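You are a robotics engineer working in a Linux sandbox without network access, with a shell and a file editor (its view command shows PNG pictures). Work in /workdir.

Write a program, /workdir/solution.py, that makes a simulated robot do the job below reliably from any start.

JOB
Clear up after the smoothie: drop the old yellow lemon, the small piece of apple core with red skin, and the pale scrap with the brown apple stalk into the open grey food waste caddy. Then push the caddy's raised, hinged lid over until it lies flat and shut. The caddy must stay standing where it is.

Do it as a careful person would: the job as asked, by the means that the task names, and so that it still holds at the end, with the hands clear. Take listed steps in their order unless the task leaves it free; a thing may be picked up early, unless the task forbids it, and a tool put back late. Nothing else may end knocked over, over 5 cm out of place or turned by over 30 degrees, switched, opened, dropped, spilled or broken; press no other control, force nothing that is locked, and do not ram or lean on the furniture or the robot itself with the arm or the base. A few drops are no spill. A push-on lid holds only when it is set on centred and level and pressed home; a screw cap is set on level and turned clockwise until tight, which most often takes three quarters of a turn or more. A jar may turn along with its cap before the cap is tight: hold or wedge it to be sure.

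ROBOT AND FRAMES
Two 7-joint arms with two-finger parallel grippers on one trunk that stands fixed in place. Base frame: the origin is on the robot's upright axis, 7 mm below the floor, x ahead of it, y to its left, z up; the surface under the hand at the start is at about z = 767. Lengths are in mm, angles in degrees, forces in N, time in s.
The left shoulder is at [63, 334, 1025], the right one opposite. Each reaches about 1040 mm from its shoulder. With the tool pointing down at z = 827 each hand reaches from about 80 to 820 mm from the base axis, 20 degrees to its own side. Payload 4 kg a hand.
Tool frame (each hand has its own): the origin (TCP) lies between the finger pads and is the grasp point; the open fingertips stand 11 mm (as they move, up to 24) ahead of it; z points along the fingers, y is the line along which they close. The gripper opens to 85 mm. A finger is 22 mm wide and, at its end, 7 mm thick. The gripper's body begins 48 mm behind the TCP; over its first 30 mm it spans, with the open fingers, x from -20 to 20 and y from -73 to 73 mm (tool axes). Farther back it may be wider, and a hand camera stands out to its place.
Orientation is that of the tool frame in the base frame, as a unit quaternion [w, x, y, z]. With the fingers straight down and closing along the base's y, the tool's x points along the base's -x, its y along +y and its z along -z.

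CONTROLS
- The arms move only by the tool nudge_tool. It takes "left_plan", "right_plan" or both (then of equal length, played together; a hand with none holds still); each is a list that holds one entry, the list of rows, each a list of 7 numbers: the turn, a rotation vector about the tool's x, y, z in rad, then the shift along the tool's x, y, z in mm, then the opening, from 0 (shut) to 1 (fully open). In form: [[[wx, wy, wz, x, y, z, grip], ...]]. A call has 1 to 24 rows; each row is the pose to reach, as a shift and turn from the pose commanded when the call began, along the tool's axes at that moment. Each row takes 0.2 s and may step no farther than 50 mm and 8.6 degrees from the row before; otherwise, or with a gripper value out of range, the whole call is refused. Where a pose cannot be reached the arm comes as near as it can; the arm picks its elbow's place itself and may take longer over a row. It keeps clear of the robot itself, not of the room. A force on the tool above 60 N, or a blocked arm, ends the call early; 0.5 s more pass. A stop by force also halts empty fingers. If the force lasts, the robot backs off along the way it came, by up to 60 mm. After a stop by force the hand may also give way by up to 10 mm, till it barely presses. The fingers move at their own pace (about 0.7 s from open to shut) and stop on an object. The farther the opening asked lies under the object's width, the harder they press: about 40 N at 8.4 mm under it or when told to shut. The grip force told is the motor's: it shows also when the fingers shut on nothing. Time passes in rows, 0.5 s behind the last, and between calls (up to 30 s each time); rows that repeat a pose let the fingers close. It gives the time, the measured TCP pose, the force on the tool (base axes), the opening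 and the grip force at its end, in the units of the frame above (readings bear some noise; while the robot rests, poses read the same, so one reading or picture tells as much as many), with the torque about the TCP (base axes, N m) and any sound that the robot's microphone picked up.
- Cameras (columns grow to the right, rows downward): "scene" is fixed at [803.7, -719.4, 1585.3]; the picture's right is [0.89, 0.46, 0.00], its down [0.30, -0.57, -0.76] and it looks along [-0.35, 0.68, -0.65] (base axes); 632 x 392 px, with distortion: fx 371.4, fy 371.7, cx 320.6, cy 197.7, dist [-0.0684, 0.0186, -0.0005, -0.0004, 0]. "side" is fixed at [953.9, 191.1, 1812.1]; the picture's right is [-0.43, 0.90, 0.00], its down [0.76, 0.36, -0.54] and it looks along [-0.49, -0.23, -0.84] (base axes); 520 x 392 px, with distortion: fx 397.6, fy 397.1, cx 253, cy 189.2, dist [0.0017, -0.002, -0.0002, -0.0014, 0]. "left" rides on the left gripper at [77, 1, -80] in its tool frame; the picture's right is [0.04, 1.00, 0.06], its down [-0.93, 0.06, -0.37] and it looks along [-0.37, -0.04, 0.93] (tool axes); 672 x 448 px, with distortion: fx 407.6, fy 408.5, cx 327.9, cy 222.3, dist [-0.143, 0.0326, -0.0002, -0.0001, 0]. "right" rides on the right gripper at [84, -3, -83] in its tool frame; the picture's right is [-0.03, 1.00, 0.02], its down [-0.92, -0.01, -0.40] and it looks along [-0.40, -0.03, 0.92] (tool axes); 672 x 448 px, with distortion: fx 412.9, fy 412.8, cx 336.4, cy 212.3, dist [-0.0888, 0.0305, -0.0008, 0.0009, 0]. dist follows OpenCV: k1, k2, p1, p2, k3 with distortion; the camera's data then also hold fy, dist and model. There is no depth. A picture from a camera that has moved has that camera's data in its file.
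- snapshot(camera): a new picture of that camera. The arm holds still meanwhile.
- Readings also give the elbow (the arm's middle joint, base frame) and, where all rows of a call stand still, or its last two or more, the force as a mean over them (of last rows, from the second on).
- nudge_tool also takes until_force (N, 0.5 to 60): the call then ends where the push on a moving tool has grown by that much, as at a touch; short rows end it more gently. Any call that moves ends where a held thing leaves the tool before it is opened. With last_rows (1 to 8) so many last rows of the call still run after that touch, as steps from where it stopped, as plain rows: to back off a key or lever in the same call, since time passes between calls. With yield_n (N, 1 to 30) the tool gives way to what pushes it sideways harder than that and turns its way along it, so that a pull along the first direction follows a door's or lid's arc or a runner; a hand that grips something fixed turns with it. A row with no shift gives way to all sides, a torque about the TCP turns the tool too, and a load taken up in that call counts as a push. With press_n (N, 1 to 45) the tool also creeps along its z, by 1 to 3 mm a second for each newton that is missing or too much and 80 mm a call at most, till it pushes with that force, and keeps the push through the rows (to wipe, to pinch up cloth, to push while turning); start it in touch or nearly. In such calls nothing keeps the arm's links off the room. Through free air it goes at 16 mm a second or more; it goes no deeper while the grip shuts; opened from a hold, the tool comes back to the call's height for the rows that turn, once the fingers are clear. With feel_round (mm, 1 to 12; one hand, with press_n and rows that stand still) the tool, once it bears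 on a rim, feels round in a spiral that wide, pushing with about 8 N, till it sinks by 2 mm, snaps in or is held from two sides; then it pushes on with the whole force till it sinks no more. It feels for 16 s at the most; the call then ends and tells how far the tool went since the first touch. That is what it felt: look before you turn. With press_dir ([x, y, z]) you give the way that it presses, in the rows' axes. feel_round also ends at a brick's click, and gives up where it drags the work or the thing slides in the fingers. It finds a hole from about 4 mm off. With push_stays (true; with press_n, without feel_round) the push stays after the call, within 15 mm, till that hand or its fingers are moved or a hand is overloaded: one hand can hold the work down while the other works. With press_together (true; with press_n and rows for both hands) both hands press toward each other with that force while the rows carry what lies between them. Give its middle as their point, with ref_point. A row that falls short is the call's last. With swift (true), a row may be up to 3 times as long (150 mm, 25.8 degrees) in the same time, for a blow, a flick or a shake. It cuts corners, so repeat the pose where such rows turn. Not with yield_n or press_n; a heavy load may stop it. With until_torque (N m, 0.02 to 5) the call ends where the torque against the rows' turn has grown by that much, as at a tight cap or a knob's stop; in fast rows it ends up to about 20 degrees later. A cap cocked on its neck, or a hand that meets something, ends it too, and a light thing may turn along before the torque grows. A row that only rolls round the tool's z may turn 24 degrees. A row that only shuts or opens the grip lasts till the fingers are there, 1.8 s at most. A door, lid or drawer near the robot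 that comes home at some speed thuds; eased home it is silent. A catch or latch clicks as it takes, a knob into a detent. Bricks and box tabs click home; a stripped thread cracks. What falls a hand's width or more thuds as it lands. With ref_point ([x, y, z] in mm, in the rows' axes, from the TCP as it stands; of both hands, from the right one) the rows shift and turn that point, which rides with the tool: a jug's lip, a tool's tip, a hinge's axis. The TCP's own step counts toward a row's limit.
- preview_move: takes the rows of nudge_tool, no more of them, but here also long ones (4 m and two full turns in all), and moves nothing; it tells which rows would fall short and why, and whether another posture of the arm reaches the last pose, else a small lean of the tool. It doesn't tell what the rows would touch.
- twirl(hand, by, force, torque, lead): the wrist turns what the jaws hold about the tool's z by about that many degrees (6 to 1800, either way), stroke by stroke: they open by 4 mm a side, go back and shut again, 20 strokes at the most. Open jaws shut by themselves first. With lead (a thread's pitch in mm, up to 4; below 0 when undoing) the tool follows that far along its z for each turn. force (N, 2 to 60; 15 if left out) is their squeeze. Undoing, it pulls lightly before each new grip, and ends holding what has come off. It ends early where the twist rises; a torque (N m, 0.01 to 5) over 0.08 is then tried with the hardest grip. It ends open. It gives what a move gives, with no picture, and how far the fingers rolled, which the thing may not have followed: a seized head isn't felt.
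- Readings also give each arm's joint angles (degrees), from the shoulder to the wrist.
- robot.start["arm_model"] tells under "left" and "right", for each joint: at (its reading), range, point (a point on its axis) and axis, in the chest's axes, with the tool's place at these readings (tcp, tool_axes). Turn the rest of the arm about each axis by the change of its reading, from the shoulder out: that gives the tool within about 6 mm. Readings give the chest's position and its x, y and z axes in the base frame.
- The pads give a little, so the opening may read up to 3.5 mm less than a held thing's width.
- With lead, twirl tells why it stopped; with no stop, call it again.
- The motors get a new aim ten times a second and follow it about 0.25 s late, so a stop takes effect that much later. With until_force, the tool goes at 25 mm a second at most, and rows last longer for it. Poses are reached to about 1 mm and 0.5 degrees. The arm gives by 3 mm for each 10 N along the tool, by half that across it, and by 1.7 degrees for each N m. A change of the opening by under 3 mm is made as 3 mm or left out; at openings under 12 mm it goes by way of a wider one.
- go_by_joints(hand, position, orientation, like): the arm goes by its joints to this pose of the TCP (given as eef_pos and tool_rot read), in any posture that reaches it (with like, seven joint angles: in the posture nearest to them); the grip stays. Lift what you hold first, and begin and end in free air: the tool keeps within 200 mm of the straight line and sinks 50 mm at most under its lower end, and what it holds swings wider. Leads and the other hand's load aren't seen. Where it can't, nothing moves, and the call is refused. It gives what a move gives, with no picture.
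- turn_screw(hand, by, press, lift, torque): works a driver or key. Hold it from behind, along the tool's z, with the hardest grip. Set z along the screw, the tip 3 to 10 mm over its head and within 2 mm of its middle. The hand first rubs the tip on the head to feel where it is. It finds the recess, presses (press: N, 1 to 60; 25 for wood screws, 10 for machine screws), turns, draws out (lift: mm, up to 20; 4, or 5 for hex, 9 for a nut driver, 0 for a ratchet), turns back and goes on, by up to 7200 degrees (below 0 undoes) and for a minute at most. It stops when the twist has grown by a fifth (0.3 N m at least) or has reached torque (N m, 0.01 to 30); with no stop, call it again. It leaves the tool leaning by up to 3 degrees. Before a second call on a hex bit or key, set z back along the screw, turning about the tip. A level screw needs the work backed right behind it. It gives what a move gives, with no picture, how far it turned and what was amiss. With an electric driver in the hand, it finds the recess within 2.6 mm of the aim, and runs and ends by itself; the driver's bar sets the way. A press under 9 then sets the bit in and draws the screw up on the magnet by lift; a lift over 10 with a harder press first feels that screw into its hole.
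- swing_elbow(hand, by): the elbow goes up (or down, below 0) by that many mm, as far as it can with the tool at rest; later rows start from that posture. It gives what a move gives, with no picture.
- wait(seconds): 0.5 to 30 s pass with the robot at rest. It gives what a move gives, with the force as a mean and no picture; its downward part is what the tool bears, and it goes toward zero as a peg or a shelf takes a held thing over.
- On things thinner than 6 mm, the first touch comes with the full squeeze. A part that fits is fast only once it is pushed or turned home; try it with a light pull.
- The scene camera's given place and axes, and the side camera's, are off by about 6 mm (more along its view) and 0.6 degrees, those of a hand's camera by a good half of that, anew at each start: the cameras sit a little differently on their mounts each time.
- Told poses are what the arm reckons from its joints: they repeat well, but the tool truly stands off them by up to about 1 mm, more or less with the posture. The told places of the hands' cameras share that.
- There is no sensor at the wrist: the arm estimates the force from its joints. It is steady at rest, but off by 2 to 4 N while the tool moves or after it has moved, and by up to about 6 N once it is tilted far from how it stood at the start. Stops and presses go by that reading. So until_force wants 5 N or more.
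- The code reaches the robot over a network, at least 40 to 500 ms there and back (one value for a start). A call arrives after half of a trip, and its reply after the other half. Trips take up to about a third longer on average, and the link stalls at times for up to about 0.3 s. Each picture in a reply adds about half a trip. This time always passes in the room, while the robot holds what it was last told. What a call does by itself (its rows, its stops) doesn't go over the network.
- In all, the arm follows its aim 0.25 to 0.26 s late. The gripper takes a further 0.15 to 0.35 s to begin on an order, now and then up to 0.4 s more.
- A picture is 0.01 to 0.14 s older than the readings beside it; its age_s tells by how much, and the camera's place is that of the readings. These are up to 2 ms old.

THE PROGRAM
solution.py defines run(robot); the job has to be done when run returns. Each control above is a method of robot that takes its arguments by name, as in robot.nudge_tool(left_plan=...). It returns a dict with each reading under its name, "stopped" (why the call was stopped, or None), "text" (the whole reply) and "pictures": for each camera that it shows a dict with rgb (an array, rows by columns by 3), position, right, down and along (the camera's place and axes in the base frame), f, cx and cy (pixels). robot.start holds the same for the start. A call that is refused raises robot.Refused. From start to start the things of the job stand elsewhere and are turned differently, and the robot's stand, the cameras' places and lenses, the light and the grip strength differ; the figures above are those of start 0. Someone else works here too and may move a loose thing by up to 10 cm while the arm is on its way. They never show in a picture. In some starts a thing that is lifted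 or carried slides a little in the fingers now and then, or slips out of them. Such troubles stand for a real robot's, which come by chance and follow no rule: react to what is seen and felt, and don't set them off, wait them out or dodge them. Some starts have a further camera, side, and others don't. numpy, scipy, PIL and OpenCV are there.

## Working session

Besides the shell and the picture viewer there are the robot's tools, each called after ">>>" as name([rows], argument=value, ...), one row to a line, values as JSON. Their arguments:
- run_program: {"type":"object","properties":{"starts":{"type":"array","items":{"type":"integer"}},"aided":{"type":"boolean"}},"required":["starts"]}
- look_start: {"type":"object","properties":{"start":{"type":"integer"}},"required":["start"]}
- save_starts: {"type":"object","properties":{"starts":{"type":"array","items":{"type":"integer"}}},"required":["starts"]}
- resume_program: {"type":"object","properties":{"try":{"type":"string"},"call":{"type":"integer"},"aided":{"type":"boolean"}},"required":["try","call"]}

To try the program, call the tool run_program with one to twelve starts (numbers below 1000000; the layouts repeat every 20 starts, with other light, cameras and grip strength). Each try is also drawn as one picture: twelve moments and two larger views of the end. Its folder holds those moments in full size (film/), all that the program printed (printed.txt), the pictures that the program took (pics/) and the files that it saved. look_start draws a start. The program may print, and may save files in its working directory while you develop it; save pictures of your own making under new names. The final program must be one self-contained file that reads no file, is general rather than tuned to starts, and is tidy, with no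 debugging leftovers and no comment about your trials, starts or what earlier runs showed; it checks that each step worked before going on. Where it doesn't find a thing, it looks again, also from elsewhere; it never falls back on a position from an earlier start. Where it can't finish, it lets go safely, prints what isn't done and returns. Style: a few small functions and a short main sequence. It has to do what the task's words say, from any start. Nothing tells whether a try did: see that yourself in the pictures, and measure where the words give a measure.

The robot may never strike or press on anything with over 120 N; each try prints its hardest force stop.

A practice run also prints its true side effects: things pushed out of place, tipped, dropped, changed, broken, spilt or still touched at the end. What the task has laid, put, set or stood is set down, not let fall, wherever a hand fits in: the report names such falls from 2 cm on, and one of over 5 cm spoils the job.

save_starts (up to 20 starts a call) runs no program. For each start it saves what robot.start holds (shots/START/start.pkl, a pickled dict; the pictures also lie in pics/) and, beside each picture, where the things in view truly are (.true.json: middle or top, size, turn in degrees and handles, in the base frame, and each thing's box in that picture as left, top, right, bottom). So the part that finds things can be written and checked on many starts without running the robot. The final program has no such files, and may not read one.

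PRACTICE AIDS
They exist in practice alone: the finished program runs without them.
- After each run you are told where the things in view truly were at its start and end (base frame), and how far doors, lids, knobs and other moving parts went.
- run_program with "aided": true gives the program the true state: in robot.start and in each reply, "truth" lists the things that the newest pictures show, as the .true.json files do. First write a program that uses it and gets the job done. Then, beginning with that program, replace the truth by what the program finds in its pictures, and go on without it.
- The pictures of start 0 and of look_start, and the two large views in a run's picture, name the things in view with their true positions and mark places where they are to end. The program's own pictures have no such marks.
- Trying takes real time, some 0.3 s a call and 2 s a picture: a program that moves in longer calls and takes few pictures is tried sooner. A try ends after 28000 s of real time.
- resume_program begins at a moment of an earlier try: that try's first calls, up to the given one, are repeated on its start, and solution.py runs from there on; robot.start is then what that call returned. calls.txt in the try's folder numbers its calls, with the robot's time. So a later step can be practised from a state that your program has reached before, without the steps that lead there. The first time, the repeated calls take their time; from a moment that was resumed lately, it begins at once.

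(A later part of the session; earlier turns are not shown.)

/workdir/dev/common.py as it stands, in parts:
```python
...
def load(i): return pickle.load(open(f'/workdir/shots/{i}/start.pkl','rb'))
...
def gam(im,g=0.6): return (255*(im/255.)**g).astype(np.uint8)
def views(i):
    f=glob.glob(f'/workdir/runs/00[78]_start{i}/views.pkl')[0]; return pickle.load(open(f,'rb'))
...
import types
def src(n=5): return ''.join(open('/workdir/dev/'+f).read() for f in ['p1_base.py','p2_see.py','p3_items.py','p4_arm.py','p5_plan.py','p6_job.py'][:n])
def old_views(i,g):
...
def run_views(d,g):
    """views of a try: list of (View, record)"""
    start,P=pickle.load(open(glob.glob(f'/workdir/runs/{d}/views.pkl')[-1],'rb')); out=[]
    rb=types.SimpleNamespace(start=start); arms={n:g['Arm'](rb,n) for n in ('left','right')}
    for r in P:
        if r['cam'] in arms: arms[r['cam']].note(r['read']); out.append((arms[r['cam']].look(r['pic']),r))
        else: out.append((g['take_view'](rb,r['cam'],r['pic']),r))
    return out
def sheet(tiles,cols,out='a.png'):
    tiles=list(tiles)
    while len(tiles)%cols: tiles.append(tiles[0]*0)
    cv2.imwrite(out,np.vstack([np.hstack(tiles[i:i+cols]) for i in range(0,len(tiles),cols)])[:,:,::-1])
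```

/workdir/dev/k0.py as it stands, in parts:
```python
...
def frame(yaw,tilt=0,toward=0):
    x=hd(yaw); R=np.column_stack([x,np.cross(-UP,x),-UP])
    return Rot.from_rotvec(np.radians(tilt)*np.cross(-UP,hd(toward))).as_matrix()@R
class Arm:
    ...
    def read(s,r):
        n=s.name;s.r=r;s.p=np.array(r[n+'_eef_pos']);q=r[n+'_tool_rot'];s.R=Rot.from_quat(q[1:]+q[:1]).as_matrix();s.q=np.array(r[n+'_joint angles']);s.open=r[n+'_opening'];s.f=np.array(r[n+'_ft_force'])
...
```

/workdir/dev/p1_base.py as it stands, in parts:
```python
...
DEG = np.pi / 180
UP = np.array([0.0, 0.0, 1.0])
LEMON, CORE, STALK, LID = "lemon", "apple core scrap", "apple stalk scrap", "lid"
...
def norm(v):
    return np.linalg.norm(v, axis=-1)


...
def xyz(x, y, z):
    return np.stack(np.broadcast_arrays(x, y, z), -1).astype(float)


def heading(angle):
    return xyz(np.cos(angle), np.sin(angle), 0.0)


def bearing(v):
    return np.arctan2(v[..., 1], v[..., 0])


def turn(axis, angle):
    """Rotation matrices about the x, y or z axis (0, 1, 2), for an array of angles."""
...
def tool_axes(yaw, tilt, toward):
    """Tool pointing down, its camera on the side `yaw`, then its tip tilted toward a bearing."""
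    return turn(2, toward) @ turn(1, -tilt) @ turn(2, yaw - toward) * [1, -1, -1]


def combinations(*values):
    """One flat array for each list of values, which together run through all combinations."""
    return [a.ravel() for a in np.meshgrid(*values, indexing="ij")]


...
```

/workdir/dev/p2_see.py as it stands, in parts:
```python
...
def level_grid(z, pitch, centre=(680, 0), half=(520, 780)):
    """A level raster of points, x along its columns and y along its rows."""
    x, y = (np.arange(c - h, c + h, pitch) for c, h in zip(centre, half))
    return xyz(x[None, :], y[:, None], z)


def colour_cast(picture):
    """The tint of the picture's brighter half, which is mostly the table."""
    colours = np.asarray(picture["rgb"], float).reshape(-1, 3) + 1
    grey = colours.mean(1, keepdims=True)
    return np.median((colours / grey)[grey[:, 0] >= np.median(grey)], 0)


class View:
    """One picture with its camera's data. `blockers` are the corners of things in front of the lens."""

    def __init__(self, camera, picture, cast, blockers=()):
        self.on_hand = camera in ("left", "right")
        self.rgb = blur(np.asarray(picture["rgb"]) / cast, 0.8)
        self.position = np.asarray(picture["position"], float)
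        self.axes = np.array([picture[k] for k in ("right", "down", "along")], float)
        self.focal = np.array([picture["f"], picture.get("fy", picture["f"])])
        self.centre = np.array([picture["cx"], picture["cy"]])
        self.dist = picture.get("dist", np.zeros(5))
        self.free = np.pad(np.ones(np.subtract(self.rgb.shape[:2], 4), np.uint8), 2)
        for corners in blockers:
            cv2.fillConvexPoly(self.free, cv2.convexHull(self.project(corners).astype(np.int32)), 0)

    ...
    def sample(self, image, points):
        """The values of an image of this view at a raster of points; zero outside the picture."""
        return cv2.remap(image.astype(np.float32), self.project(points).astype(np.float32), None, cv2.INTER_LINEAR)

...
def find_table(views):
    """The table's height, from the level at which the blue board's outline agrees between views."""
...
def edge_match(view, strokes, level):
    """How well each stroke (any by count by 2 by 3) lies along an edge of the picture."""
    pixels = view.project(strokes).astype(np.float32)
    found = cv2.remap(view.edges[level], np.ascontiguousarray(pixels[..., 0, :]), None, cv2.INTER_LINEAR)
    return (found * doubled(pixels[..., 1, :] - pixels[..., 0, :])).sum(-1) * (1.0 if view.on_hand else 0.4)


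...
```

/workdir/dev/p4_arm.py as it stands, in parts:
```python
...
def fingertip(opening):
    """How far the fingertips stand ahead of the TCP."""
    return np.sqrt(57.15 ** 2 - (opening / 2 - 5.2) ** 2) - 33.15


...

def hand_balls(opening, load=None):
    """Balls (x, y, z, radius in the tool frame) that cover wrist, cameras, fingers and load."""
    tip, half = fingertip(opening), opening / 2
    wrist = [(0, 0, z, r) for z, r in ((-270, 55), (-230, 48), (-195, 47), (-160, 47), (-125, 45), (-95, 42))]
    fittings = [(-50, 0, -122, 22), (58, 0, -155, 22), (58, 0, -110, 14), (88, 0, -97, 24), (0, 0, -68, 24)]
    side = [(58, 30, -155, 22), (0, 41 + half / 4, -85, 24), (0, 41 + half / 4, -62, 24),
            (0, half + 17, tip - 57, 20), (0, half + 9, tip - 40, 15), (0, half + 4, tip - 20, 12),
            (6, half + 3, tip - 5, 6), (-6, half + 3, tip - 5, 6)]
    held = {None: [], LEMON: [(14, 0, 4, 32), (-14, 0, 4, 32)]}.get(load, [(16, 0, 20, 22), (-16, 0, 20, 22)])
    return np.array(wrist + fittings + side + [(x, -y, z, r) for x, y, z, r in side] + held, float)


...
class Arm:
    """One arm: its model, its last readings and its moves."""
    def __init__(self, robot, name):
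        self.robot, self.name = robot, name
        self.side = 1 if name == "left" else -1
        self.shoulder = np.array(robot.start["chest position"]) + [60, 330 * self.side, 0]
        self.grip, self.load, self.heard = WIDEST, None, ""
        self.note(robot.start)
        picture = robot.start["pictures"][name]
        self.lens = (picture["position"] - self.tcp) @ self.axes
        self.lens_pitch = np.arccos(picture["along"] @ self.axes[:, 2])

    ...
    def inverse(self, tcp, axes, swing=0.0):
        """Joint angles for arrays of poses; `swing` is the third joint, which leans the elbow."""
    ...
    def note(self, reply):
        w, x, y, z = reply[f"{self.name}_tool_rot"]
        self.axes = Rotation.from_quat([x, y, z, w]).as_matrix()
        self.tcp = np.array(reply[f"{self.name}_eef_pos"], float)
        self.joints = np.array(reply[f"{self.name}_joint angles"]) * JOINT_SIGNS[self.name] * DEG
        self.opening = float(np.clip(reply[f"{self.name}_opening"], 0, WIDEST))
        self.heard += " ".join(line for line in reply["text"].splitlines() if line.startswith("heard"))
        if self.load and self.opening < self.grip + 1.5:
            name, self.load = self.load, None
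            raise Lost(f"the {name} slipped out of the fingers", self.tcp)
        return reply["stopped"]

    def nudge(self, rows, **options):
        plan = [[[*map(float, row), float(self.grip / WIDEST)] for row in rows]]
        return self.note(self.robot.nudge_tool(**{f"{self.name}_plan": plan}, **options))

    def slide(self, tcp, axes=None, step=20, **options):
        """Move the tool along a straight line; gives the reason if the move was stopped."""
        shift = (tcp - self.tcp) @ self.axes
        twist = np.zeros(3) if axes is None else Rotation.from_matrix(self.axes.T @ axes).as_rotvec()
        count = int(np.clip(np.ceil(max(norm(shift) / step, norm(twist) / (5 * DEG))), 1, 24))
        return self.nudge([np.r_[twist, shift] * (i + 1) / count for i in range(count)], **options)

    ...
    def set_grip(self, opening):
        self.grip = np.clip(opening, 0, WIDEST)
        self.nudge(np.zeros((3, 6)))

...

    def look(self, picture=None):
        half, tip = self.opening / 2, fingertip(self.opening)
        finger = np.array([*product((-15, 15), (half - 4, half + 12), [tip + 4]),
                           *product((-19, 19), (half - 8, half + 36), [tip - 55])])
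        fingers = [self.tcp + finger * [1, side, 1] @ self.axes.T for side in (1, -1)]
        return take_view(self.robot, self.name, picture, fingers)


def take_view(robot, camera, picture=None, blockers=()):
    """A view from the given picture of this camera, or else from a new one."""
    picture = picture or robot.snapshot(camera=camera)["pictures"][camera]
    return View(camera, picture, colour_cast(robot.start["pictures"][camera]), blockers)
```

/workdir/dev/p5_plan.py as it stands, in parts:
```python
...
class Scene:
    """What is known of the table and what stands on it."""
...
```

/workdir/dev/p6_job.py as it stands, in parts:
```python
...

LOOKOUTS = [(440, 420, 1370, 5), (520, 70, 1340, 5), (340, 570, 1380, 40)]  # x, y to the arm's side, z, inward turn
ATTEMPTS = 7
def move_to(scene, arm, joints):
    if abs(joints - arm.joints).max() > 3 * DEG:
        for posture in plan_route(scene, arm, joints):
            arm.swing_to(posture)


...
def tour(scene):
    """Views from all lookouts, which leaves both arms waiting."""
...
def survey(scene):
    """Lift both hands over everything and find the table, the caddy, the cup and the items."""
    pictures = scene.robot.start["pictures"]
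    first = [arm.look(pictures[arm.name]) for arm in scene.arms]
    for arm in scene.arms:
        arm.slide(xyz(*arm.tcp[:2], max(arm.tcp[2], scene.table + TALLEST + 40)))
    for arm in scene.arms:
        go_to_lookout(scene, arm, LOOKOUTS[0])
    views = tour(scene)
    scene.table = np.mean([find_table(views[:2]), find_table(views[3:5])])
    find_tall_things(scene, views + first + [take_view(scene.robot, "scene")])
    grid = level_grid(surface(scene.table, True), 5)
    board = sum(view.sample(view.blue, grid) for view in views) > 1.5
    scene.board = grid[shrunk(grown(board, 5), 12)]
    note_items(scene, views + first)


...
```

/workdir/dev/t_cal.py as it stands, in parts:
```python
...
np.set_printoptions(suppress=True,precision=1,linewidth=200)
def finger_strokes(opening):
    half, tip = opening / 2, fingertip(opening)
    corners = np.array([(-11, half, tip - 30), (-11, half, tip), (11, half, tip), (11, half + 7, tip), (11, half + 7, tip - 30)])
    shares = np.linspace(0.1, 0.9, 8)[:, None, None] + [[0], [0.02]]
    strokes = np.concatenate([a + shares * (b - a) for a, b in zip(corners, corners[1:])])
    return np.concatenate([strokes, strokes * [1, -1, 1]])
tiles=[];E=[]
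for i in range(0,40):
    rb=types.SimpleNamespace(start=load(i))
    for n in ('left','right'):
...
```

View /workdir/dev/a.png

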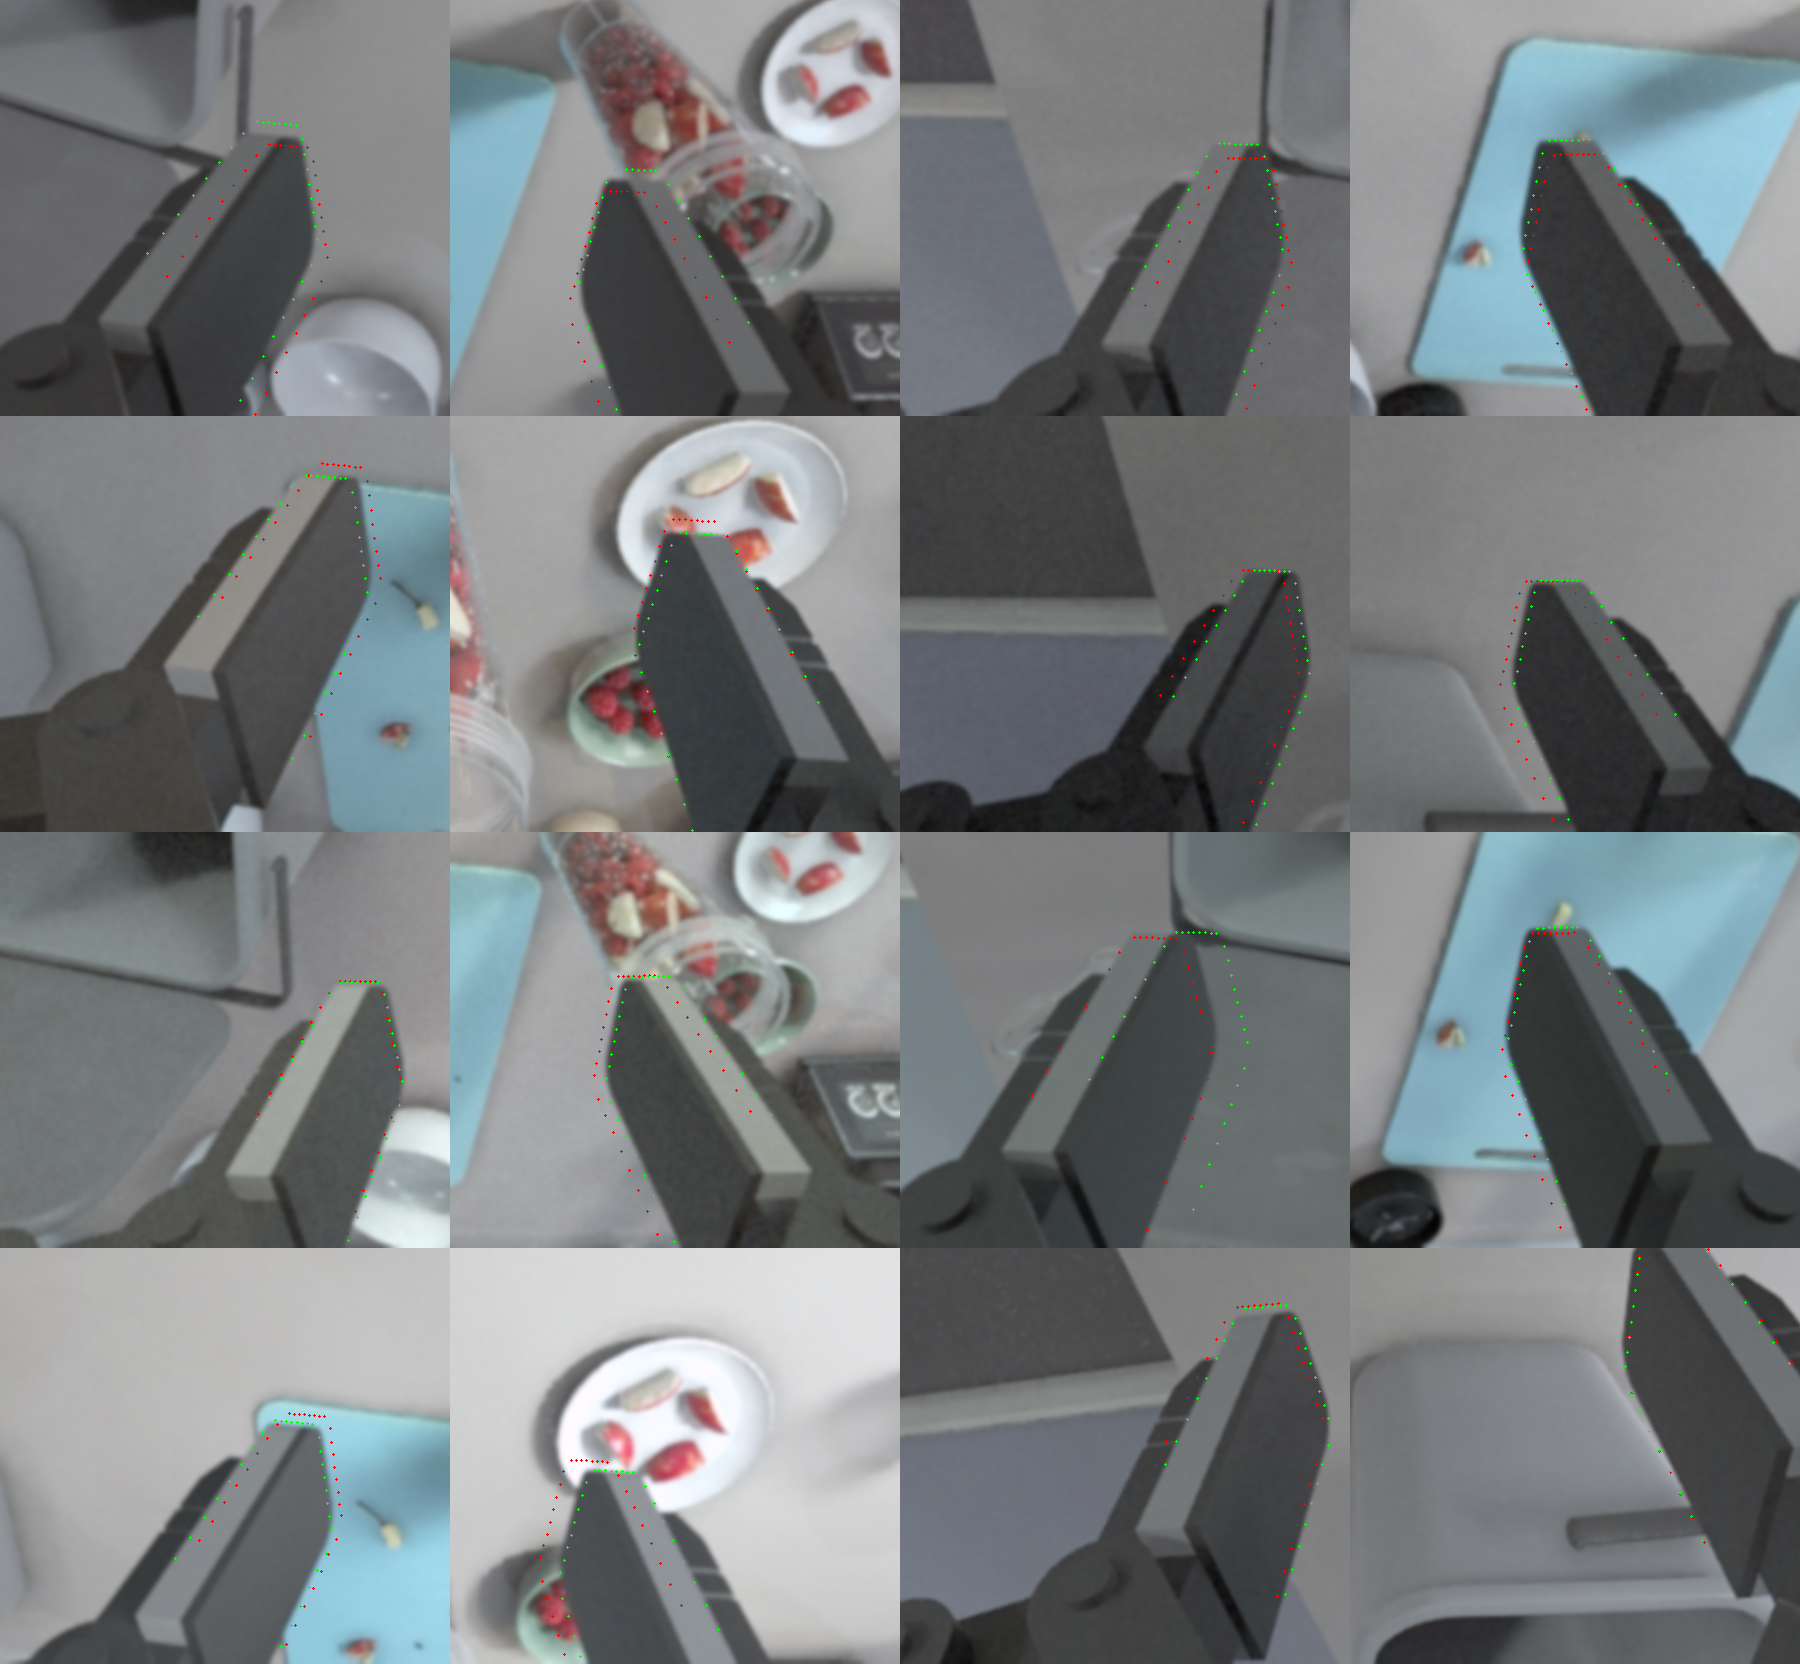

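```bash
cd /workdir/dev && python3 - <<'E'
s=open('p4_arm.py').read()
s=s.replace('''def hand_balls''','''def finger_strokes(opening):
    """Short strokes along those edges of the finger pads that the hand's camera sees, in the tool frame."""
    corners = [(-11, 0, -30), (-11, 0, 0), (11, 0, 0), (11, 7, 0), (11, 7, -30)] + xyz(0, opening / 2, fingertip(opening))
    shares = np.linspace(0.1, 0.9, 6)[:, None, None] + [[0], [0.02]]
    strokes = np.concatenate([a + shares * (b - a) for a, b in zip(corners, corners[1:])])
    return np.concatenate([strokes, strokes * [1, -1, 1]])


def hand_balls''')
a=s.index('    def look(self')
s=s[:a]+'''    def look(self, picture=None):
        view = take_view(self.robot, self.name, picture)
        view.position += self.lens_error @ view.axes
        finger = [*product((-15, 15), (-4, 12), [4]), *product((-19, 19), (-8, 36), [-55])]
        for side in (1, -1):
            view.hide(self.tcp + (finger + xyz(0, self.opening / 2, fingertip(self.opening))) * [1, side, 1] @ self.axes.T)
        return view

    def calibrate(self, views):
        """Correct the camera's place by where the fingers show in its views; the last one is from here."""
        strokes = (self.tcp + finger_strokes(self.opening) @ self.axes.T - views[-1].position) @ views[-1].axes.T
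        for pitch in (1, 0.2):
            tries = self.lens_error + xyz(*combinations(*[np.arange(-8, 9) * pitch] * 3)) * [1, 1, 1.8]
            match = sum(edge_match(v, v.position + (strokes - tries[:, None, None]) @ v.axes, 2) for v in views)
            self.lens_error = tries[match.sum(1).argmax()]
        for view in views:
            view.position += self.lens_error @ view.axes


def take_view(robot, camera, picture=None):
    """A view from the given picture of this camera, or else from a new one."""
    picture = picture or robot.snapshot(camera=camera)["pictures"][camera]
    return View(camera, picture, colour_cast(robot.start["pictures"][camera]))


'''
s=s.replace('''        self.lens_pitch = np''','''        self.lens_error = np.zeros(3)
        self.lens_pitch = np''')
s=s.replace('''        self.heard +=''','''        self.squeeze = reply[f"{self.name}_grasp_force"]
        self.heard +=''')
open('p4_arm.py','w').write(s)
s=open('p2_see.py').read()
s=s.replace(''' `blockers` are the corners of things in front of the lens.''','').replace(', blockers=()','').replace('np.asarray(picture["position"], float)','np.array(picture["position"], float)')
s=s.replace('''        for corners in blockers:
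            cv2.fill''','''
    def hide(self, corners):
        """Leave out the part of the picture that a solid with these corners covers."""
        cv2.fill''')
open('p2_see.py','w').write(s)
s=open('p6_job.py').read()
s=s.replace('''    views = tour(scene)
    scene.table''','''    views = tour(scene)
    scene.arms[0].calibrate(first[:1] + views[:3])
    scene.arms[1].calibrate(first[1:] + views[3:])
    scene.table''')
open('p6_job.py','w').write(s)
s=open('common.py').read()
s=s.replace('''    for r in P:
''','''    first={n:a.look(start['pictures'][n]) for n,a in arms.items()}
    for r in P:
        if len(out)==6:
            arms['left'].calibrate([first['left']]+[v for v,_ in out[:3]]); arms['right'].calibrate([first['right']]+[v for v,_ in out[3:6]]); g['ARMS']=arms; g['FIRST']=list(first.values())
''')
open('common.py','w').write(s)
E
python3 - <<'E'
from common import *
exec(src(6))
np.set_printoptions(suppress=True,precision=1,linewidth=200)
E=[]
for i in range(40):
    rb=types.SimpleNamespace(start=load(i))
    for n in ('left','right'):
        a=Arm(rb,n); a.calibrate([a.look(rb.start['pictures'][n])]); E.append([*a.lens_error,a.lens_pitch/DEG,*a.lens])
E=np.array(E); print(E.mean(0),E.std(0),E.min(0),E.max(0),sep='\n')
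V=run_views('009_start60',globals()); print([a.lens_error for a in ARMS.values()])
vs=[v for v,_ in V]; print(find_table(vs[:2]),find_table(vs[3:5]),find_table(vs[:6]),find_table(vs[:6]+FIRST))
for k in (0,1,2,3,4,5,7,8,12,13,27,28):
    print(k,[(i.name[-10:],i.spot[:2].round(1).tolist()) for f in (find_lemons,find_scraps) for i in f(vs[k],767)])
a=ARMS['left']
for x,y,z,t in [(440,420,1370,5),(520,70,1340,5),(400,540,1340,25),(420,540,1330,30),(420,520,1320,35),(400,560,1300,35),(450,520,1300,45)]:
    print(x,y,z,t,[a.inverse(xyz(x,y,z),tool_axes(-t*DEG,(p+18)*DEG,-t*DEG))/DEG for p in (19,31)])
E
```

```text
[  0.3  -0.1   1.6  25.7  81.5  -0.1 -83.2]
[2.  2.1 4.5 2.8 3.  3.6 2.1]
[ -5.4  -7.  -10.8  20.8  75.   -6.4 -87.2]
[  4.6   3.6  14.8  30.5  86.6   5.9 -79.6]
[array([ 3.2, -2. ,  5. ]), array([ 4.4, -3.2, -0.4])]
767.0 765.5 767.0 765.5
0 [('core scrap', [797.4, 29.4]), ('talk scrap', [673.0, 101.2]), ('core scrap', [1023.0, 645.0]), ('talk scrap', [980.4, 741.3])]
1 [('core scrap', [798.4, 29.2]), ('talk scrap', [674.5, 101.1]), ('talk scrap', [952.5, 685.0])]
2 [('lemon', [460.8, 205.0]), ('core scrap', [795.9, 28.2]), ('talk scrap', [670.6, 100.7]), ('talk scrap', [1025.5, 610.5]), ('talk scrap', [1002.5, 650.1]), ('talk scrap', [984.9, 697.8]), ('talk scrap', [1120.9, 706.2]), ('talk scrap', [1016.6, 728.6])]
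3 [('talk scrap', [797.4, 29.0]), ('talk scrap', [673.7, 101.8])]
4 [('core scrap', [800.1, 29.6]), ('talk scrap', [675.2, 102.0]), ('talk scrap', [1013.2, 608.1])]
5 [('lemon', [460.7, 206.1]), ('talk scrap', [672.2, 104.3])]
7 [('lemon', [460.2, 206.3]), ('talk scrap', [668.7, 104.5])]
8 [('lemon', [459.8, 205.8])]
12 [('core scrap', [797.1, 29.8])]
13 [('core scrap', [796.5, 31.0])]
27 [('talk scrap', [674.2, 101.2])]
28 [('talk scrap', [674.8, 101.5])]
440 420 1370 5 [array([ 28.6,  -5.6,   0. ,  62. , -19.5,  91.3,  27.5]), array([ 36.8, -13.5,   0. ,  77.2, -31. ,  77.6,  37.8])]
520 70 1340 5 [array([-41.6,  12.6,   0. ,  48.6,  21.1,  87.8, -31.5]), array([-46.5,   4.3,   0. ,  67.4,  32. ,  70.7, -41.8])]
400 540 1340 25 [array([ 59.3,   7.8,   0. ,  54.7, -39.2, 108.5,  68.5]), array([ 67.4,   4.9,   0. ,  66.8, -50.9, 103.7,  77.5])]
420 540 1330 30 [array([ 56.8,  11. ,   0. ,  52.7, -39.4, 108.9,  71.1]), array([ 64.2,   8.5,   0. ,  64.5, -50.9, 104.2,  79.6])]
420 520 1320 35 [array([ 55.1,  10.3,   0. ,  55.7, -39.5, 109.1,  75. ]), array([ 62.5,   8.4,   0. ,  66.5, -50.9, 105.4,  83.2])]
400 560 1300 35 [array([ 60.9,  12.5,   0. ,  56.7, -39.6, 110. ,  81.6]), array([ 67.8,  11.8,   0. ,  66.1, -50.5, 107.6,  89. ])]
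450 520 1300 45 [array([ 51.2,  16.8,   0. ,  50.9, -40. , 111.4,  80.8]), array([ 57.7,  15.8,   0. ,  60.7, -50.9, 108.3,  87.8])]
```

```bash
cd /workdir/dev && sed -i 's/(340, 570, 1380, 40)\]/(400, 540, 1340, 28)]/' p6_job.py && cat > x1.py <<'E'

def run(robot):
    np.set_printoptions(suppress=True,precision=1,linewidth=200)
    scene = Scene(robot, [Arm(robot, "left"), Arm(robot, "right")])
    survey(scene)
    arm = scene.arms[0]
    out = open('x.txt','w')
    def tr(cam='right'):
        T = {t['name']: t for t in robot.snapshot(camera=cam)['truth']}
        return T.get(CORE) or {t['name']: t for t in robot.snapshot(camera='left')['truth']}[CORE]
    t = tr(); place = None
    def trial(rel, pitch, along=0):
        nonlocal place
        t = tr('left'); c = np.array(t['centre']); ground = scene.table + 7
        yaw = ((t['yaw'] + rel + 110) % 180 - 110) * DEG
        R = tool_axes(yaw, pitch * DEG, yaw)
        end = xyz(*c[:2], ground + 24)
        arm.grip = 56
        move_to(scene, arm, arm.inverse(end + 60 * UP, R)); arm.slide(end + 10 * UP, R, step=10)
        arm.slide(end - 20 * UP, step=2, until_force=6)
        arm.slide(arm.tcp + 6 * UP); low = arm.tcp.copy()
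        if place is None: place = low.copy()
        arm.set_grip(38); seq = []
        while arm.squeeze < 12 and arm.grip > 12:
            arm.set_grip(arm.grip - 3.3)
            if arm.squeeze > 1: seq.append((arm.opening, arm.squeeze))
        def st():
            t = tr('left'); return 'o %.1f %.0fN rel %.0f tilt %d d %s' % (arm.opening, arm.squeeze, (yaw / DEG - t['yaw']) % 180, t['tilt'], (t['centre'] - arm.tcp) @ R)
        arm.slide(low + 15 * UP, step=5); arm.nudge(np.zeros((15, 6))); a = st()
        g = arm.grip
        arm.set_grip(0); arm.nudge(np.zeros((24, 6))); b = st()
        print(rel, seq, '|', a, '|', b, file=out, flush=True)
        arm.slide(place + 1.0 * UP, step=4); arm.set_grip(56); arm.slide(place + 60 * UP)
    for rel in range(0, 180, 15): trial(rel, 0)
E
cat p1_base.py p2_see.py p3_items.py p4_arm.py p5_plan.py p6_job.py x1.py p7_debug.py > ../solution.py
```

```text
(no output)
```

>>> run_program(starts=[72,62], aided=true)

```text
start 72: the program ran to its end; ended at 500 s after 287 calls; force stops 1, the hardest at 60 N; side effects: core scrap broken; picture: runs/010_start72/film.png
truly, at the start (base frame, mm): apple core scrap middle [701.0, 66.0, 782.0], turned -159.0 degrees; apple stalk scrap middle [609.0, 58.0, 780.0], turned -4.0 degrees; lemon middle [516.0, -1.0, 797.0], turned 41.0 degrees; food waste caddy lid middle [618.0, -451.0, 1066.0], turned to 85.0 degrees (shut 0.0, open 108.0); apple piece middle [605.0, 254.0, 945.0], turned 55.0 degrees; tall blender cup middle [587.0, 268.0, 888.0], turned 168.0 degrees; apple piece middle [582.0, 461.0, 783.0], turned -58.0 degrees; apple piece middle [621.0, 445.0, 783.0], turned 32.0 degrees; apple piece middle [598.0, 501.0, 783.0], turned -148.0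 degrees; white saucer middle [610.0, 473.0, 777.0], turned -91.0 degrees
truly, at the end (base frame, mm): apple core scrap middle [685.0, 43.0, 782.0], turned 45.0 degrees; apple stalk scrap middle [616.0, 39.0, 780.0], turned -2.0 degrees; lemon middle [516.0, -1.0, 797.0], turned 41.0 degrees; food waste caddy lid middle [618.0, -451.0, 1066.0], turned to 85.0 degrees (shut 0.0, open 108.0); chopping board middle [811.0, 73.0, 772.0], turned 174.0 degrees; tall blender cup middle [587.0, 268.0, 888.0], turned 168.0 degrees; raspberry middle [772.0, 415.0, 784.0], turned -122.0 degrees; raspberry middle [746.0, 422.0, 783.0], turned -169.0 degrees; white bowl middle [948.0, -203.0, 806.0], turned -91.0 degrees; steel tall-cup rotor middle [1048.0, -61.0, 798.0], turned to -0.0 degrees (shut 0.0, open 360.0); black tall-cup lid middle [1048.0, -61.0, 785.0], turned -51.0 degrees; raspberry middle [793.0, 431.0, 783.0], turned -44.0 degrees; raspberry middle [735.0, 446.0, 783.0], turned 144.0 degrees; raspberry middle [766.0, 445.0, 783.0], turned -91.0 degrees; green berry dish middle [766.0, 445.0, 784.0], turned -91.0 degrees; raspberry middle [794.0, 458.0, 784.0], turned 3.0 degrees
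truly, parts that move: food waste caddy lid turns from 0 (shut) to 108 (open) degrees: 85 at the start, 85 to 85 on the way, 85 at the end; food waste caddy handle turns from -94 (shut) to 94 (open) degrees: -94 at the start, -94 to -94 on the way, -94 at the end; steel tall-cup rotor turns from 0 (shut) to 360 (open) degrees: -0 at the start, -0 to -0 on the way, -0 at the end
clock 500 real 585 cpu 29 pics 44

start 62: the program ran to its end; ended at 537 s after 265 calls; force stops 0; side effects: none; picture: runs/010_start62/film.png
truly, at the start (base frame, mm): apple core scrap middle [728.0, 221.0, 770.0], turned -80.0 degrees; caddy top [565.0, -210.0, 760.0], turned 167.0 degrees; apple stalk scrap middle [925.0, 137.0, 767.0], turned -51.0 degrees; lemon middle [402.0, 75.0, 783.0], turned -72.0 degrees; food waste caddy lid middle [544.0, -305.0, 1055.0], turned to 85.0 degrees (shut 0.0, open 108.0); food waste caddy handle middle [544.0, -306.0, 917.0], turned to -94.0 degrees (shut -94.0, open 94.0)
truly, at the end (base frame, mm): apple core scrap middle [725.0, 222.0, 770.0], turned 14.0 degrees; apple stalk scrap middle [947.0, 132.0, 767.0], turned -49.0 degrees; lemon middle [402.0, 75.0, 783.0], turned -72.0 degrees; food waste caddy lid middle [544.0, -305.0, 1055.0], turned to 85.0 degrees (shut 0.0, open 108.0); raspberry middle [667.0, 399.0, 925.0], turned 179.0 degrees; chopping board middle [914.0, 247.0, 759.0], turned 178.0 degrees; apple piece middle [652.0, 399.0, 922.0], turned 134.0 degrees; apple piece middle [685.0, 411.0, 932.0], turned 59.0 degrees; tall blender cup middle [665.0, 424.0, 876.0], turned 172.0 degrees; apple piece middle [686.0, 429.0, 926.0], turned -87.0 degrees; apple piece middle [644.0, 420.0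, 926.0], turned -82.0 degrees; apple piece middle [642.0, 435.0, 904.0], turned -84.0 degrees; apple piece middle [665.0, 448.0, 929.0], turned -87.0 degrees; raspberry middle [814.0, 589.0, 770.0], turned -165.0 degrees; raspberry middle [840.0, 584.0, 771.0], turned -118.0 degrees; apple piece middle [687.0, 603.0, 770.0], turned 36.0 degrees
truly, parts that move: food waste caddy lid turns from 0 (shut) to 108 (open) degrees: 85 at the start, 85 to 85 on the way, 85 at the end; food waste caddy handle turns from -94 (shut) to 94 (open) degrees: -94 at the start, -94 to -94 on the way, -94 at the end
clock 537 real 600 cpu 32 pics 44
```

```bash
cd /workdir/runs; cat 010_*/x.txt
```

```text
0 [(32.8, 4.8), (32.5, 23.2)] | o 28.0 0N rel 15 tilt 0 d [ 6.4 -8.  29.3] | o 0.0 63N rel 11 tilt 0 d [  5.3 -13.3  29.7]
15 [(25.5, 3.7), (25.5, 23.5)] | o 25.5 23N rel 26 tilt 1 d [ 3.8 -4.6 19.6] | o 24.9 64N rel 26 tilt 2 d [ 3.9 -4.6 19.6]
30 [(25.5, 1.1), (25.2, 20.9)] | o 24.1 13N rel 38 tilt 4 d [ 3.1 -5.5 20.9] | o 23.2 63N rel 39 tilt 6 d [ 3.4 -6.5 20.9]
45 [(23.2, 6.8), (23.2, 30.7)] | o 23.2 30N rel 49 tilt 1 d [ 0.7 -6.5 18.8] | o 21.6 62N rel 50 tilt 1 d [ 0.7 -6.5 18.8]
60 [(20.7, 14.2)] | o 20.7 14N rel 61 tilt 0 d [ 0.5 -6.2 18.3] | o 20.4 64N rel 62 tilt 1 d [ 0.5 -6.2 18.3]
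75 [(21.6, 19.7)] | o 21.3 17N rel 76 tilt 2 d [ 0.5 -4.  19.9] | o 19.6 57N rel 72 tilt 5 d [-0.8 -5.3 20.9]
90 [(22.4, 1.8), (21.3, 15.4)] | o 21.3 15N rel 82 tilt 2 d [-0.5 -3.4 19.8] | o 19.6 57N rel 79 tilt 4 d [-0.9 -4.3 20.8]
105 [(24.4, 16.5)] | o 21.3 0N rel 79 tilt 0 d [-3.3 -6.2 31.1] | o 0.0 58N rel 79 tilt 0 d [-3.3 -6.2 31.1]
120 [(30.8, 13.5)] | o 30.8 14N rel 120 tilt 1 d [ 1.2  1.3 18.7] | o 0.0 59N rel 23 tilt 0 d [-11.4 -22.9  33.7]
135 [(23.2, 6.5), (23.2, 30.7)] | o 23.2 30N rel 134 tilt 23 d [-0.5 -0.4 25.1] | o 22.4 66N rel 134 tilt 23 d [-1.5 -0.1 25.1]
150 [(33.3, 7.0), (33.3, 30.3)] | o 33.3 30N rel 154 tilt 3 d [-1.5  1.1 17.8] | o 32.8 70N rel 154 tilt 3 d [-1.5  1.1 17.8]
165 [(32.8, 6.5), (31.9, 20.7)] | o 31.9 20N rel 176 tilt 4 d [-2.6  0.2 18.8] | o 31.6 66N rel 176 tilt 4 d [-2.6  0.2 18.8]
0 [(16.7, 3.6), (14.0, 1.8), (11.5, 7.3)] | o 11.5 7N rel 17 tilt 1 d [-4.  10.6 26.1] | o 0.0 78N rel 26 tilt 0 d [-6.9 12.6 33.1]
15 [] | o 12.1 0N rel 23 tilt 0 d [-0.9 11.4 32.8] | o 0.0 78N rel 23 tilt 0 d [-0.9 11.4 32.8]
30 [(22.9, 14.8)] | o 22.9 14N rel 42 tilt 2 d [-2.5  5.6 19.7] | o 21.2 76N rel 43 tilt 3 d [-3.7  6.4 19.7]
45 [(20.0, 11.9), (20.0, 58.1)] | o 19.6 58N rel 57 tilt 1 d [-2.6  6.5 19. ] | o 18.0 94N rel 57 tilt 0 d [-2.6  6.5 19. ]
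60 [(18.0, 34.6)] | o 18.0 33N rel 61 tilt 0 d [-0.1  6.6 20.2] | o 17.6 98N rel 61 tilt 0 d [-0.1  6.6 20.2]
75 [(19.3, 3.0), (16.7, 13.2)] | o 16.7 13N rel 67 tilt 5 d [ 2.7  6.7 20.8] | o 16.4 97N rel 67 tilt 5 d [ 2.7  6.7 20.8]
90 [(18.7, 5.0), (16.7, 13.1)] | o 16.7 13N rel 76 tilt 4 d [ 4.2  5.5 20.2] | o 15.1 98N rel 73 tilt 8 d [ 4.8  6.3 21.2]
105 [(16.7, 18.0)] | o 16.7 18N rel 67 tilt 2 d [-3.6 -6.6 20.4] | o 16.4 98N rel 67 tilt 2 d [-2.6 -6.7 20.4]
120 [(29.2, 4.5)] | o 10.8 0N rel 83 tilt 1 d [-7.7 -7.1 33.4] | o 0.0 78N rel 83 tilt 1 d [-7.7 -7.1 33.4]
135 [(30.8, 27.5)] | o 30.8 28N rel 135 tilt 1 d [ 0.5 -0.1 19.7] | o 28.1 88N rel 133 tilt 4 d [ 0.6 -1.1 20.7]
150 [(31.1, 31.0)] | o 31.1 31N rel 155 tilt 2 d [ 1.3 -0.5 18. ] | o 30.8 86N rel 155 tilt 2 d [ 1.3 -0.5 18. ]
165 [(28.8, 2.2), (10.8, 7.9)] | o 10.8 7N rel 1 tilt 1 d [-6.2  8.8 25.3] | o 0.0 75N rel 163 tilt 1 d [-26.1  11.5  31.6]
```

```bash
cd /workdir/runs; grep -n -B3 -A1 -E "heard|above 60|60 N" 010_start72/log.txt | sed 's/{.*}//' | cut -c1-260 | head -30; grep -o "'talk scrap': \[[0-9., -]*" 010_start62/log.txt | uniq -c; grep -E "trial" 010_start62/log.txt | sed "s/'lemon[^]]*]//" | cut -c1-130 | head -42
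```

```text
274-474 l trial>set_grip [701.5, 67.4, 801.0]  f [1, 1, 1] o 38.3 0.1 
275-475 l trial>set_grip [701.5, 67.5, 801.0]  f [1, 1, 1] o 34.4 0.2 
276-476 l trial>set_grip [701.5, 67.5, 800.9]  f [0, 1, 1] o 31.7 0.2 
277:478 l trial>set_grip [702.5, 65.9, 806.1]  f [2, -1, 7] o 28.8 2.2 stopped in row 3 (left hand): the force on the tool passed its limit at 60 N (the readings are from after the stop); the commanded pose is now the measured one stops so far: 1, the hardest 
278:479 l trial>set_grip [702.1, 66.1, 806.3]  f [1, -1, 6] o 25.2 0.1  stops so far: 1, the hardest at 60 N
279:480 l trial>set_grip [702.0, 66.2, 806.5]  f [0, 0, 7] o 21.2 0.7  stops so far: 1, the hardest at 60 N
280:482 l trial>set_grip [702.2, 66.4, 806.7]  f [0, 0, 6] o 18.0 0.1  stops so far: 1, the hardest at 60 N
281:483 l trial>set_grip [702.4, 66.0, 806.7]  f [0, 0, 6] o 15.1 0.1  stops so far: 1, the hardest at 60 N
282:484 l trial>set_grip [702.7, 66.2, 807.1]  f [1, 1, 6] o 10.8 7.9  stops so far: 1, the hardest at 60 N
283:485 l trial [700.4, 67.9, 812.2]  f [0, 1, 0] o 10.8 7.1  stops so far: 1, the hardest at 60 N
284:488 l trial [700.6, 67.8, 812.3]  f [0, 1, 1] o 10.8 7.0  stops so far: 1, the hardest at 60 N
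285-   pic 42 left trial>st>tr 
286:490 l trial>set_grip [701.0, 67.6, 813.5]  f [1, 0, 0] o 0.0 74.4 stopped in row 1 (left hand): the held thing left the tool; the commanded pose is now the measured one stops so far: 1, the hardest at 60 N stopped in row 1 (left hand): the held thing left 
287:495 l trial [701.0, 67.6, 813.6]  f [2, 1, 1] o 0.0 74.7  stops so far: 1, the hardest at 60 N
288-   pic 43 left trial>st>tr 
289:497 l trial [700.8, 66.4, 801.9]  f [2, 0, 2] o 0.0 74.8  stops so far: 1, the hardest at 60 N
290:499 l trial>set_grip [700.8, 66.5, 802.0]  f [2, 0, 2] o 56.0 0.0  stops so far: 1, the hardest at 60 N
291:500 l trial [700.6, 66.0, 860.0]  f [0, 0, 1] o 56.0 0.0  stops so far: 1, the hardest at 60 N
      9 'talk scrap': [925.0, 137.0, 767.0
      2 'talk scrap': [926.0, 137.0, 767.0
      4 'talk scrap': [927.0, 137.0, 767.0
     12 'talk scrap': [928.0, 137.0, 767.0
      5 'talk scrap': [929.0, 137.0, 767.0
      6 'talk scrap': [930.0, 136.0, 767.0
      6 'talk scrap': [947.0, 132.0, 767.0
   pic 8 left trial>tr {, 'core scrap': [728.0, 221.0, 770.0], 'talk scrap': [925.0, 137.0, 767.0]}
70 l trial>move_to [543.1, 382.2, 1183.0] dq2 f [2, 0, -1] o 85.1 0.0 
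72 l trial>move_to [670.9, 260.6, 1038.4] dq0 f [2, -1, 3] o 85.1 0.1 
74 l trial>move_to [728.0, 220.3, 844.2] dq1 f [3, 0, 1] o 85.1 0.0 
76 l trial [727.5, 222.2, 794.4]  f [1, -2, 1] o 56.3 0.0 
79 l trial [727.9, 221.8, 782.6]  f [-1, -1, 0] o 56.3 0.7 stopped in row 10 (left hand): the force on the tool changed by as much
80 l trial [728.1, 222.0, 788.1]  f [0, -3, -2] o 56.3 0.0 
82 l trial>set_grip [728.3, 221.9, 788.5]  f [1, -2, -2] o 38.4 0.0 
83 l trial>set_grip [728.3, 221.9, 788.4]  f [1, -2, -2] o 34.4 0.0 
85 l trial>set_grip [728.5, 221.7, 789.0]  f [2, 1, 0] o 32.8 4.8 
86 l trial>set_grip [728.6, 221.7, 788.8]  f [1, 2, 1] o 32.5 23.2 
88 l trial [727.0, 221.9, 799.3]  f [2, -1, -1] o 28.0 0.1 stopped in row 3 (left hand): the held thing left the tool; the command
92 l trial [727.0, 221.9, 799.3]  f [2, -1, -1] o 28.0 0.0 
   pic 9 left trial>st>tr {, 'core scrap': [736.0, 217.0, 770.0], 'talk scrap': [926.0, 137.0, 767.0]}
94 l trial>set_grip [727.0, 221.9, 799.7]  f [2, -1, 0] o 0.0 56.9 
100 l trial [727.0, 221.9, 799.7]  f [2, -1, 0] o 0.0 63.4 
   pic 10 left trial>st>tr {, 'core scrap': [741.0, 219.0, 770.0], 'talk scrap': [926.0, 137.0, 767.0]}
102 l trial [730.6, 221.2, 799.1]  f [-1, -2, 12] o 0.0 64.1 
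105 l trial>set_grip [730.5, 221.3, 799.0]  f [0, 0, -1] o 56.8 0.0 
106 l trial [726.1, 222.6, 837.7]  f [3, 0, -2] o 56.8 0.0 
   pic 11 left trial>tr {, 'core scrap': [745.0, 218.0, 770.0], 'talk scrap': [927.0, 137.0, 767.0]}
110 l trial>move_to [745.0, 217.7, 844.3] dq0 f [-1, 0, -2] o 56.8 0.0 
112 l trial [744.5, 218.5, 794.0]  f [1, -1, 1] o 56.8 0.0 
115 l trial [745.2, 218.4, 782.4]  f [0, 0, 0] o 56.8 0.0 stopped in row 10 (left hand): the force on the tool changed by as much 
116 l trial [745.0, 218.4, 788.1]  f [3, -2, -2] o 56.8 0.3 
118 l trial>set_grip [745.0, 218.3, 788.3]  f [3, -2, -2] o 37.5 0.1 
119 l trial>set_grip [745.0, 218.3, 788.3]  f [3, -2, -2] o 34.7 0.2 
120 l trial>set_grip [745.0, 218.3, 788.3]  f [3, -2, -2] o 31.6 0.0 
122 l trial>set_grip [745.0, 218.3, 788.2]  f [2, -2, -1] o 27.7 0.1 
124 l trial>set_grip [745.0, 218.3, 788.7]  f [2, -1, 0] o 25.5 3.7 
125 l trial>set_grip [745.1, 218.2, 788.7]  f [2, -1, 1] o 25.5 23.5 
127 l trial [744.2, 218.6, 801.8]  f [1, -1, -1] o 25.5 23.0 
131 l trial [744.6, 218.6, 802.6]  f [1, -1, -2] o 25.5 23.0 
   pic 12 left trial>st>tr {, 'core scrap': [750.0, 216.0, 783.0], 'talk scrap': [927.0, 137.0, 767.0]}
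133 l trial>set_grip [744.6, 218.6, 802.6]  f [1, -1, -2] o 24.9 64.7 
139 l trial [744.6, 218.7, 802.6]  f [1, -1, -2] o 24.9 64.3 
   pic 13 left trial>st>tr {, 'core scrap': [750.0, 216.0, 783.0], 'talk scrap': [927.0, 137.0, 767.0]}
141 l trial [728.8, 221.9, 789.5]  f [3, -1, 1] o 24.9 64.7 
143 l trial>set_grip [728.6, 222.0, 789.1]  f [3, -1, 0] o 56.0 0.2 
145 l trial [727.8, 222.4, 848.2]  f [1, 0, 0] o 56.0 0.0 
   pic 14 left trial>tr {, 'core scrap': [734.0, 219.0, 770.0], 'talk scrap': [927.0, 137.0, 767.0]}
148 l trial>move_to [734.3, 218.3, 844.1] dq1 f [0, 0, 2] o 56.0 0.0 
```

```bash
cd /workdir/dev
cat > x2.py <<'E'

def run(robot):
    np.set_printoptions(suppress=True,precision=1,linewidth=200)
    scene = Scene(robot, [Arm(robot, "left"), Arm(robot, "right")])
    survey(scene)
    arm = scene.arms[0]; rng = np.random.default_rng(int(robot.start['pictures']['left']['rgb'].sum()))
    out = open('x.txt','w')
    def tr():
        for cam in ('left','right','scene'):
            T = {t['name']: t for t in robot.snapshot(camera=cam)['truth']}
            if CORE in T: return T[CORE]
    home = np.array(tr()['centre']); ground = scene.table + 7; radial = bearing(home - arm.shoulder) - 15 * DEG
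    def down(t, yaw, pitch, along, opening):
        R = tool_axes(yaw, pitch * DEG, yaw)
        c = xyz(*t['centre'][:2], ground) + heading((t['yaw'] - 30) * DEG) * 6.2
        corner = R @ [-11 * np.sign(pitch), 0, fingertip(20)]
        end = c + heading(yaw) * along - corner
        arm.grip = opening
        move_to(scene, arm, arm.inverse(end + 45 * UP, R)); arm.slide(end + 22 * UP, R, step=6); arm.slide(end + 8 * UP, R, step=6)
        arm.slide(end - 10 * UP, step=2, until_force=6)
        return arm.tcp[2] - end[2]
    def close():
        z = arm.tcp[2]; arm.set_grip(27)
        while arm.squeeze < 14 and arm.grip > 12: arm.set_grip(arm.grip - 3.2)
        return arm.tcp[2] - z
    def normalise(rel):
        for _ in range(3):
            t = tr(); turn_by = (radial / DEG - rel - t['yaw'] + 180) % 360 - 180
            if abs(turn_by) < 20 and norm(home - t['centre']) < 25: return t
            y0 = ((t['yaw'] + 60 + turn_by / 2 + 110) % 180 - 110 - turn_by / 2) * DEG
            down(t, y0, 0, 0, 36); close(); z = arm.tcp[2]
            arm.slide(arm.tcp + 15 * UP, step=5)
            for f in (.5, 1): arm.slide(xyz(*home[:2], z + 15), tool_axes(y0 + f * turn_by * DEG, 0, 0))
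            arm.slide(xyz(*home[:2], z + 1.5), step=4); arm.set_grip(45); arm.slide(arm.tcp + 45 * UP)
        return tr()
    first = rng.choice([60, 240])
    for k in range(14):
        rel = (first + 180 * (k >= 7)) % 360
        t = normalise(rel)
        if t['tilt'] > 10: break
        pitch, dyaw, along = rng.choice([20, 35, 50]), round(rng.uniform(-18, 18)), round(rng.uniform(-12, 6))
        yaw = (t['yaw'] + rel + dyaw) * DEG
        dz = down(t, yaw, pitch, along, 36); low = arm.tcp.copy(); rise = close()
        def st():
            t = tr(); return 'o %.1f %2.0fN rel %3.0f tilt %2d up %2.0f' % (arm.opening, arm.squeeze, (yaw / DEG - t['yaw'] - rel + 180) % 360 - 180, t['tilt'], t['centre'][2] - home[2])
        arm.slide(low + 12 * UP, step=5); arm.nudge(np.zeros((10, 6))); a = st(); b = ''
        if arm.squeeze > 5:
            arm.grip -= 4; arm.nudge(np.zeros((24, 6))); b = st()
        print(rel, 'p', pitch, 'al %3d dy %3d dz %.1f rise %4.1f' % (along, dyaw, dz, rise), '|', a, '|', b, file=out, flush=True)
        if arm.squeeze > 5: arm.slide(low + 2 * UP, step=4)
        arm.set_grip(50); arm.slide(low + 45 * UP)
E
cat p1_base.py p2_see.py p3_items.py p4_arm.py p5_plan.py p6_job.py x2.py p7_debug.py > ../solution.py
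python3 - <<'E'
from common import *
exec(src(6))
np.set_printoptions(suppress=True,precision=1,linewidth=200)
tiles=[]
for d in ('010_start72','010_start62'):
    V=run_views(d,globals())
    for k in range(8,44,3):
        v,r=V[k]; t=r['truth'].get(CORE)
        if t is None or norm(v.position-t['centre'])>300: continue
        c=np.array(t['centre']); gr=c+level_grid(-6,.25,(0,0),(30,30))[:240,:240]@turn(2,(t['yaw']+60)*DEG).T
        im=gam(np.clip(v.sample(v.rgb,gr),0,255),.8); dv=(v.position-c)@turn(2,(t['yaw']+60)*DEG); dv=dv[:2]/dv[2]
        cv2.line(im,(30,30),tuple((30+50*dv).astype(int)),(255,255,0),2); cv2.circle(im,(30,30),3,(255,0,0),-1); cv2.circle(im,(120,120),2,(255,0,255),-1); tiles.append(im)
sheet(tiles,8)
E
```

```text
(no output)
```

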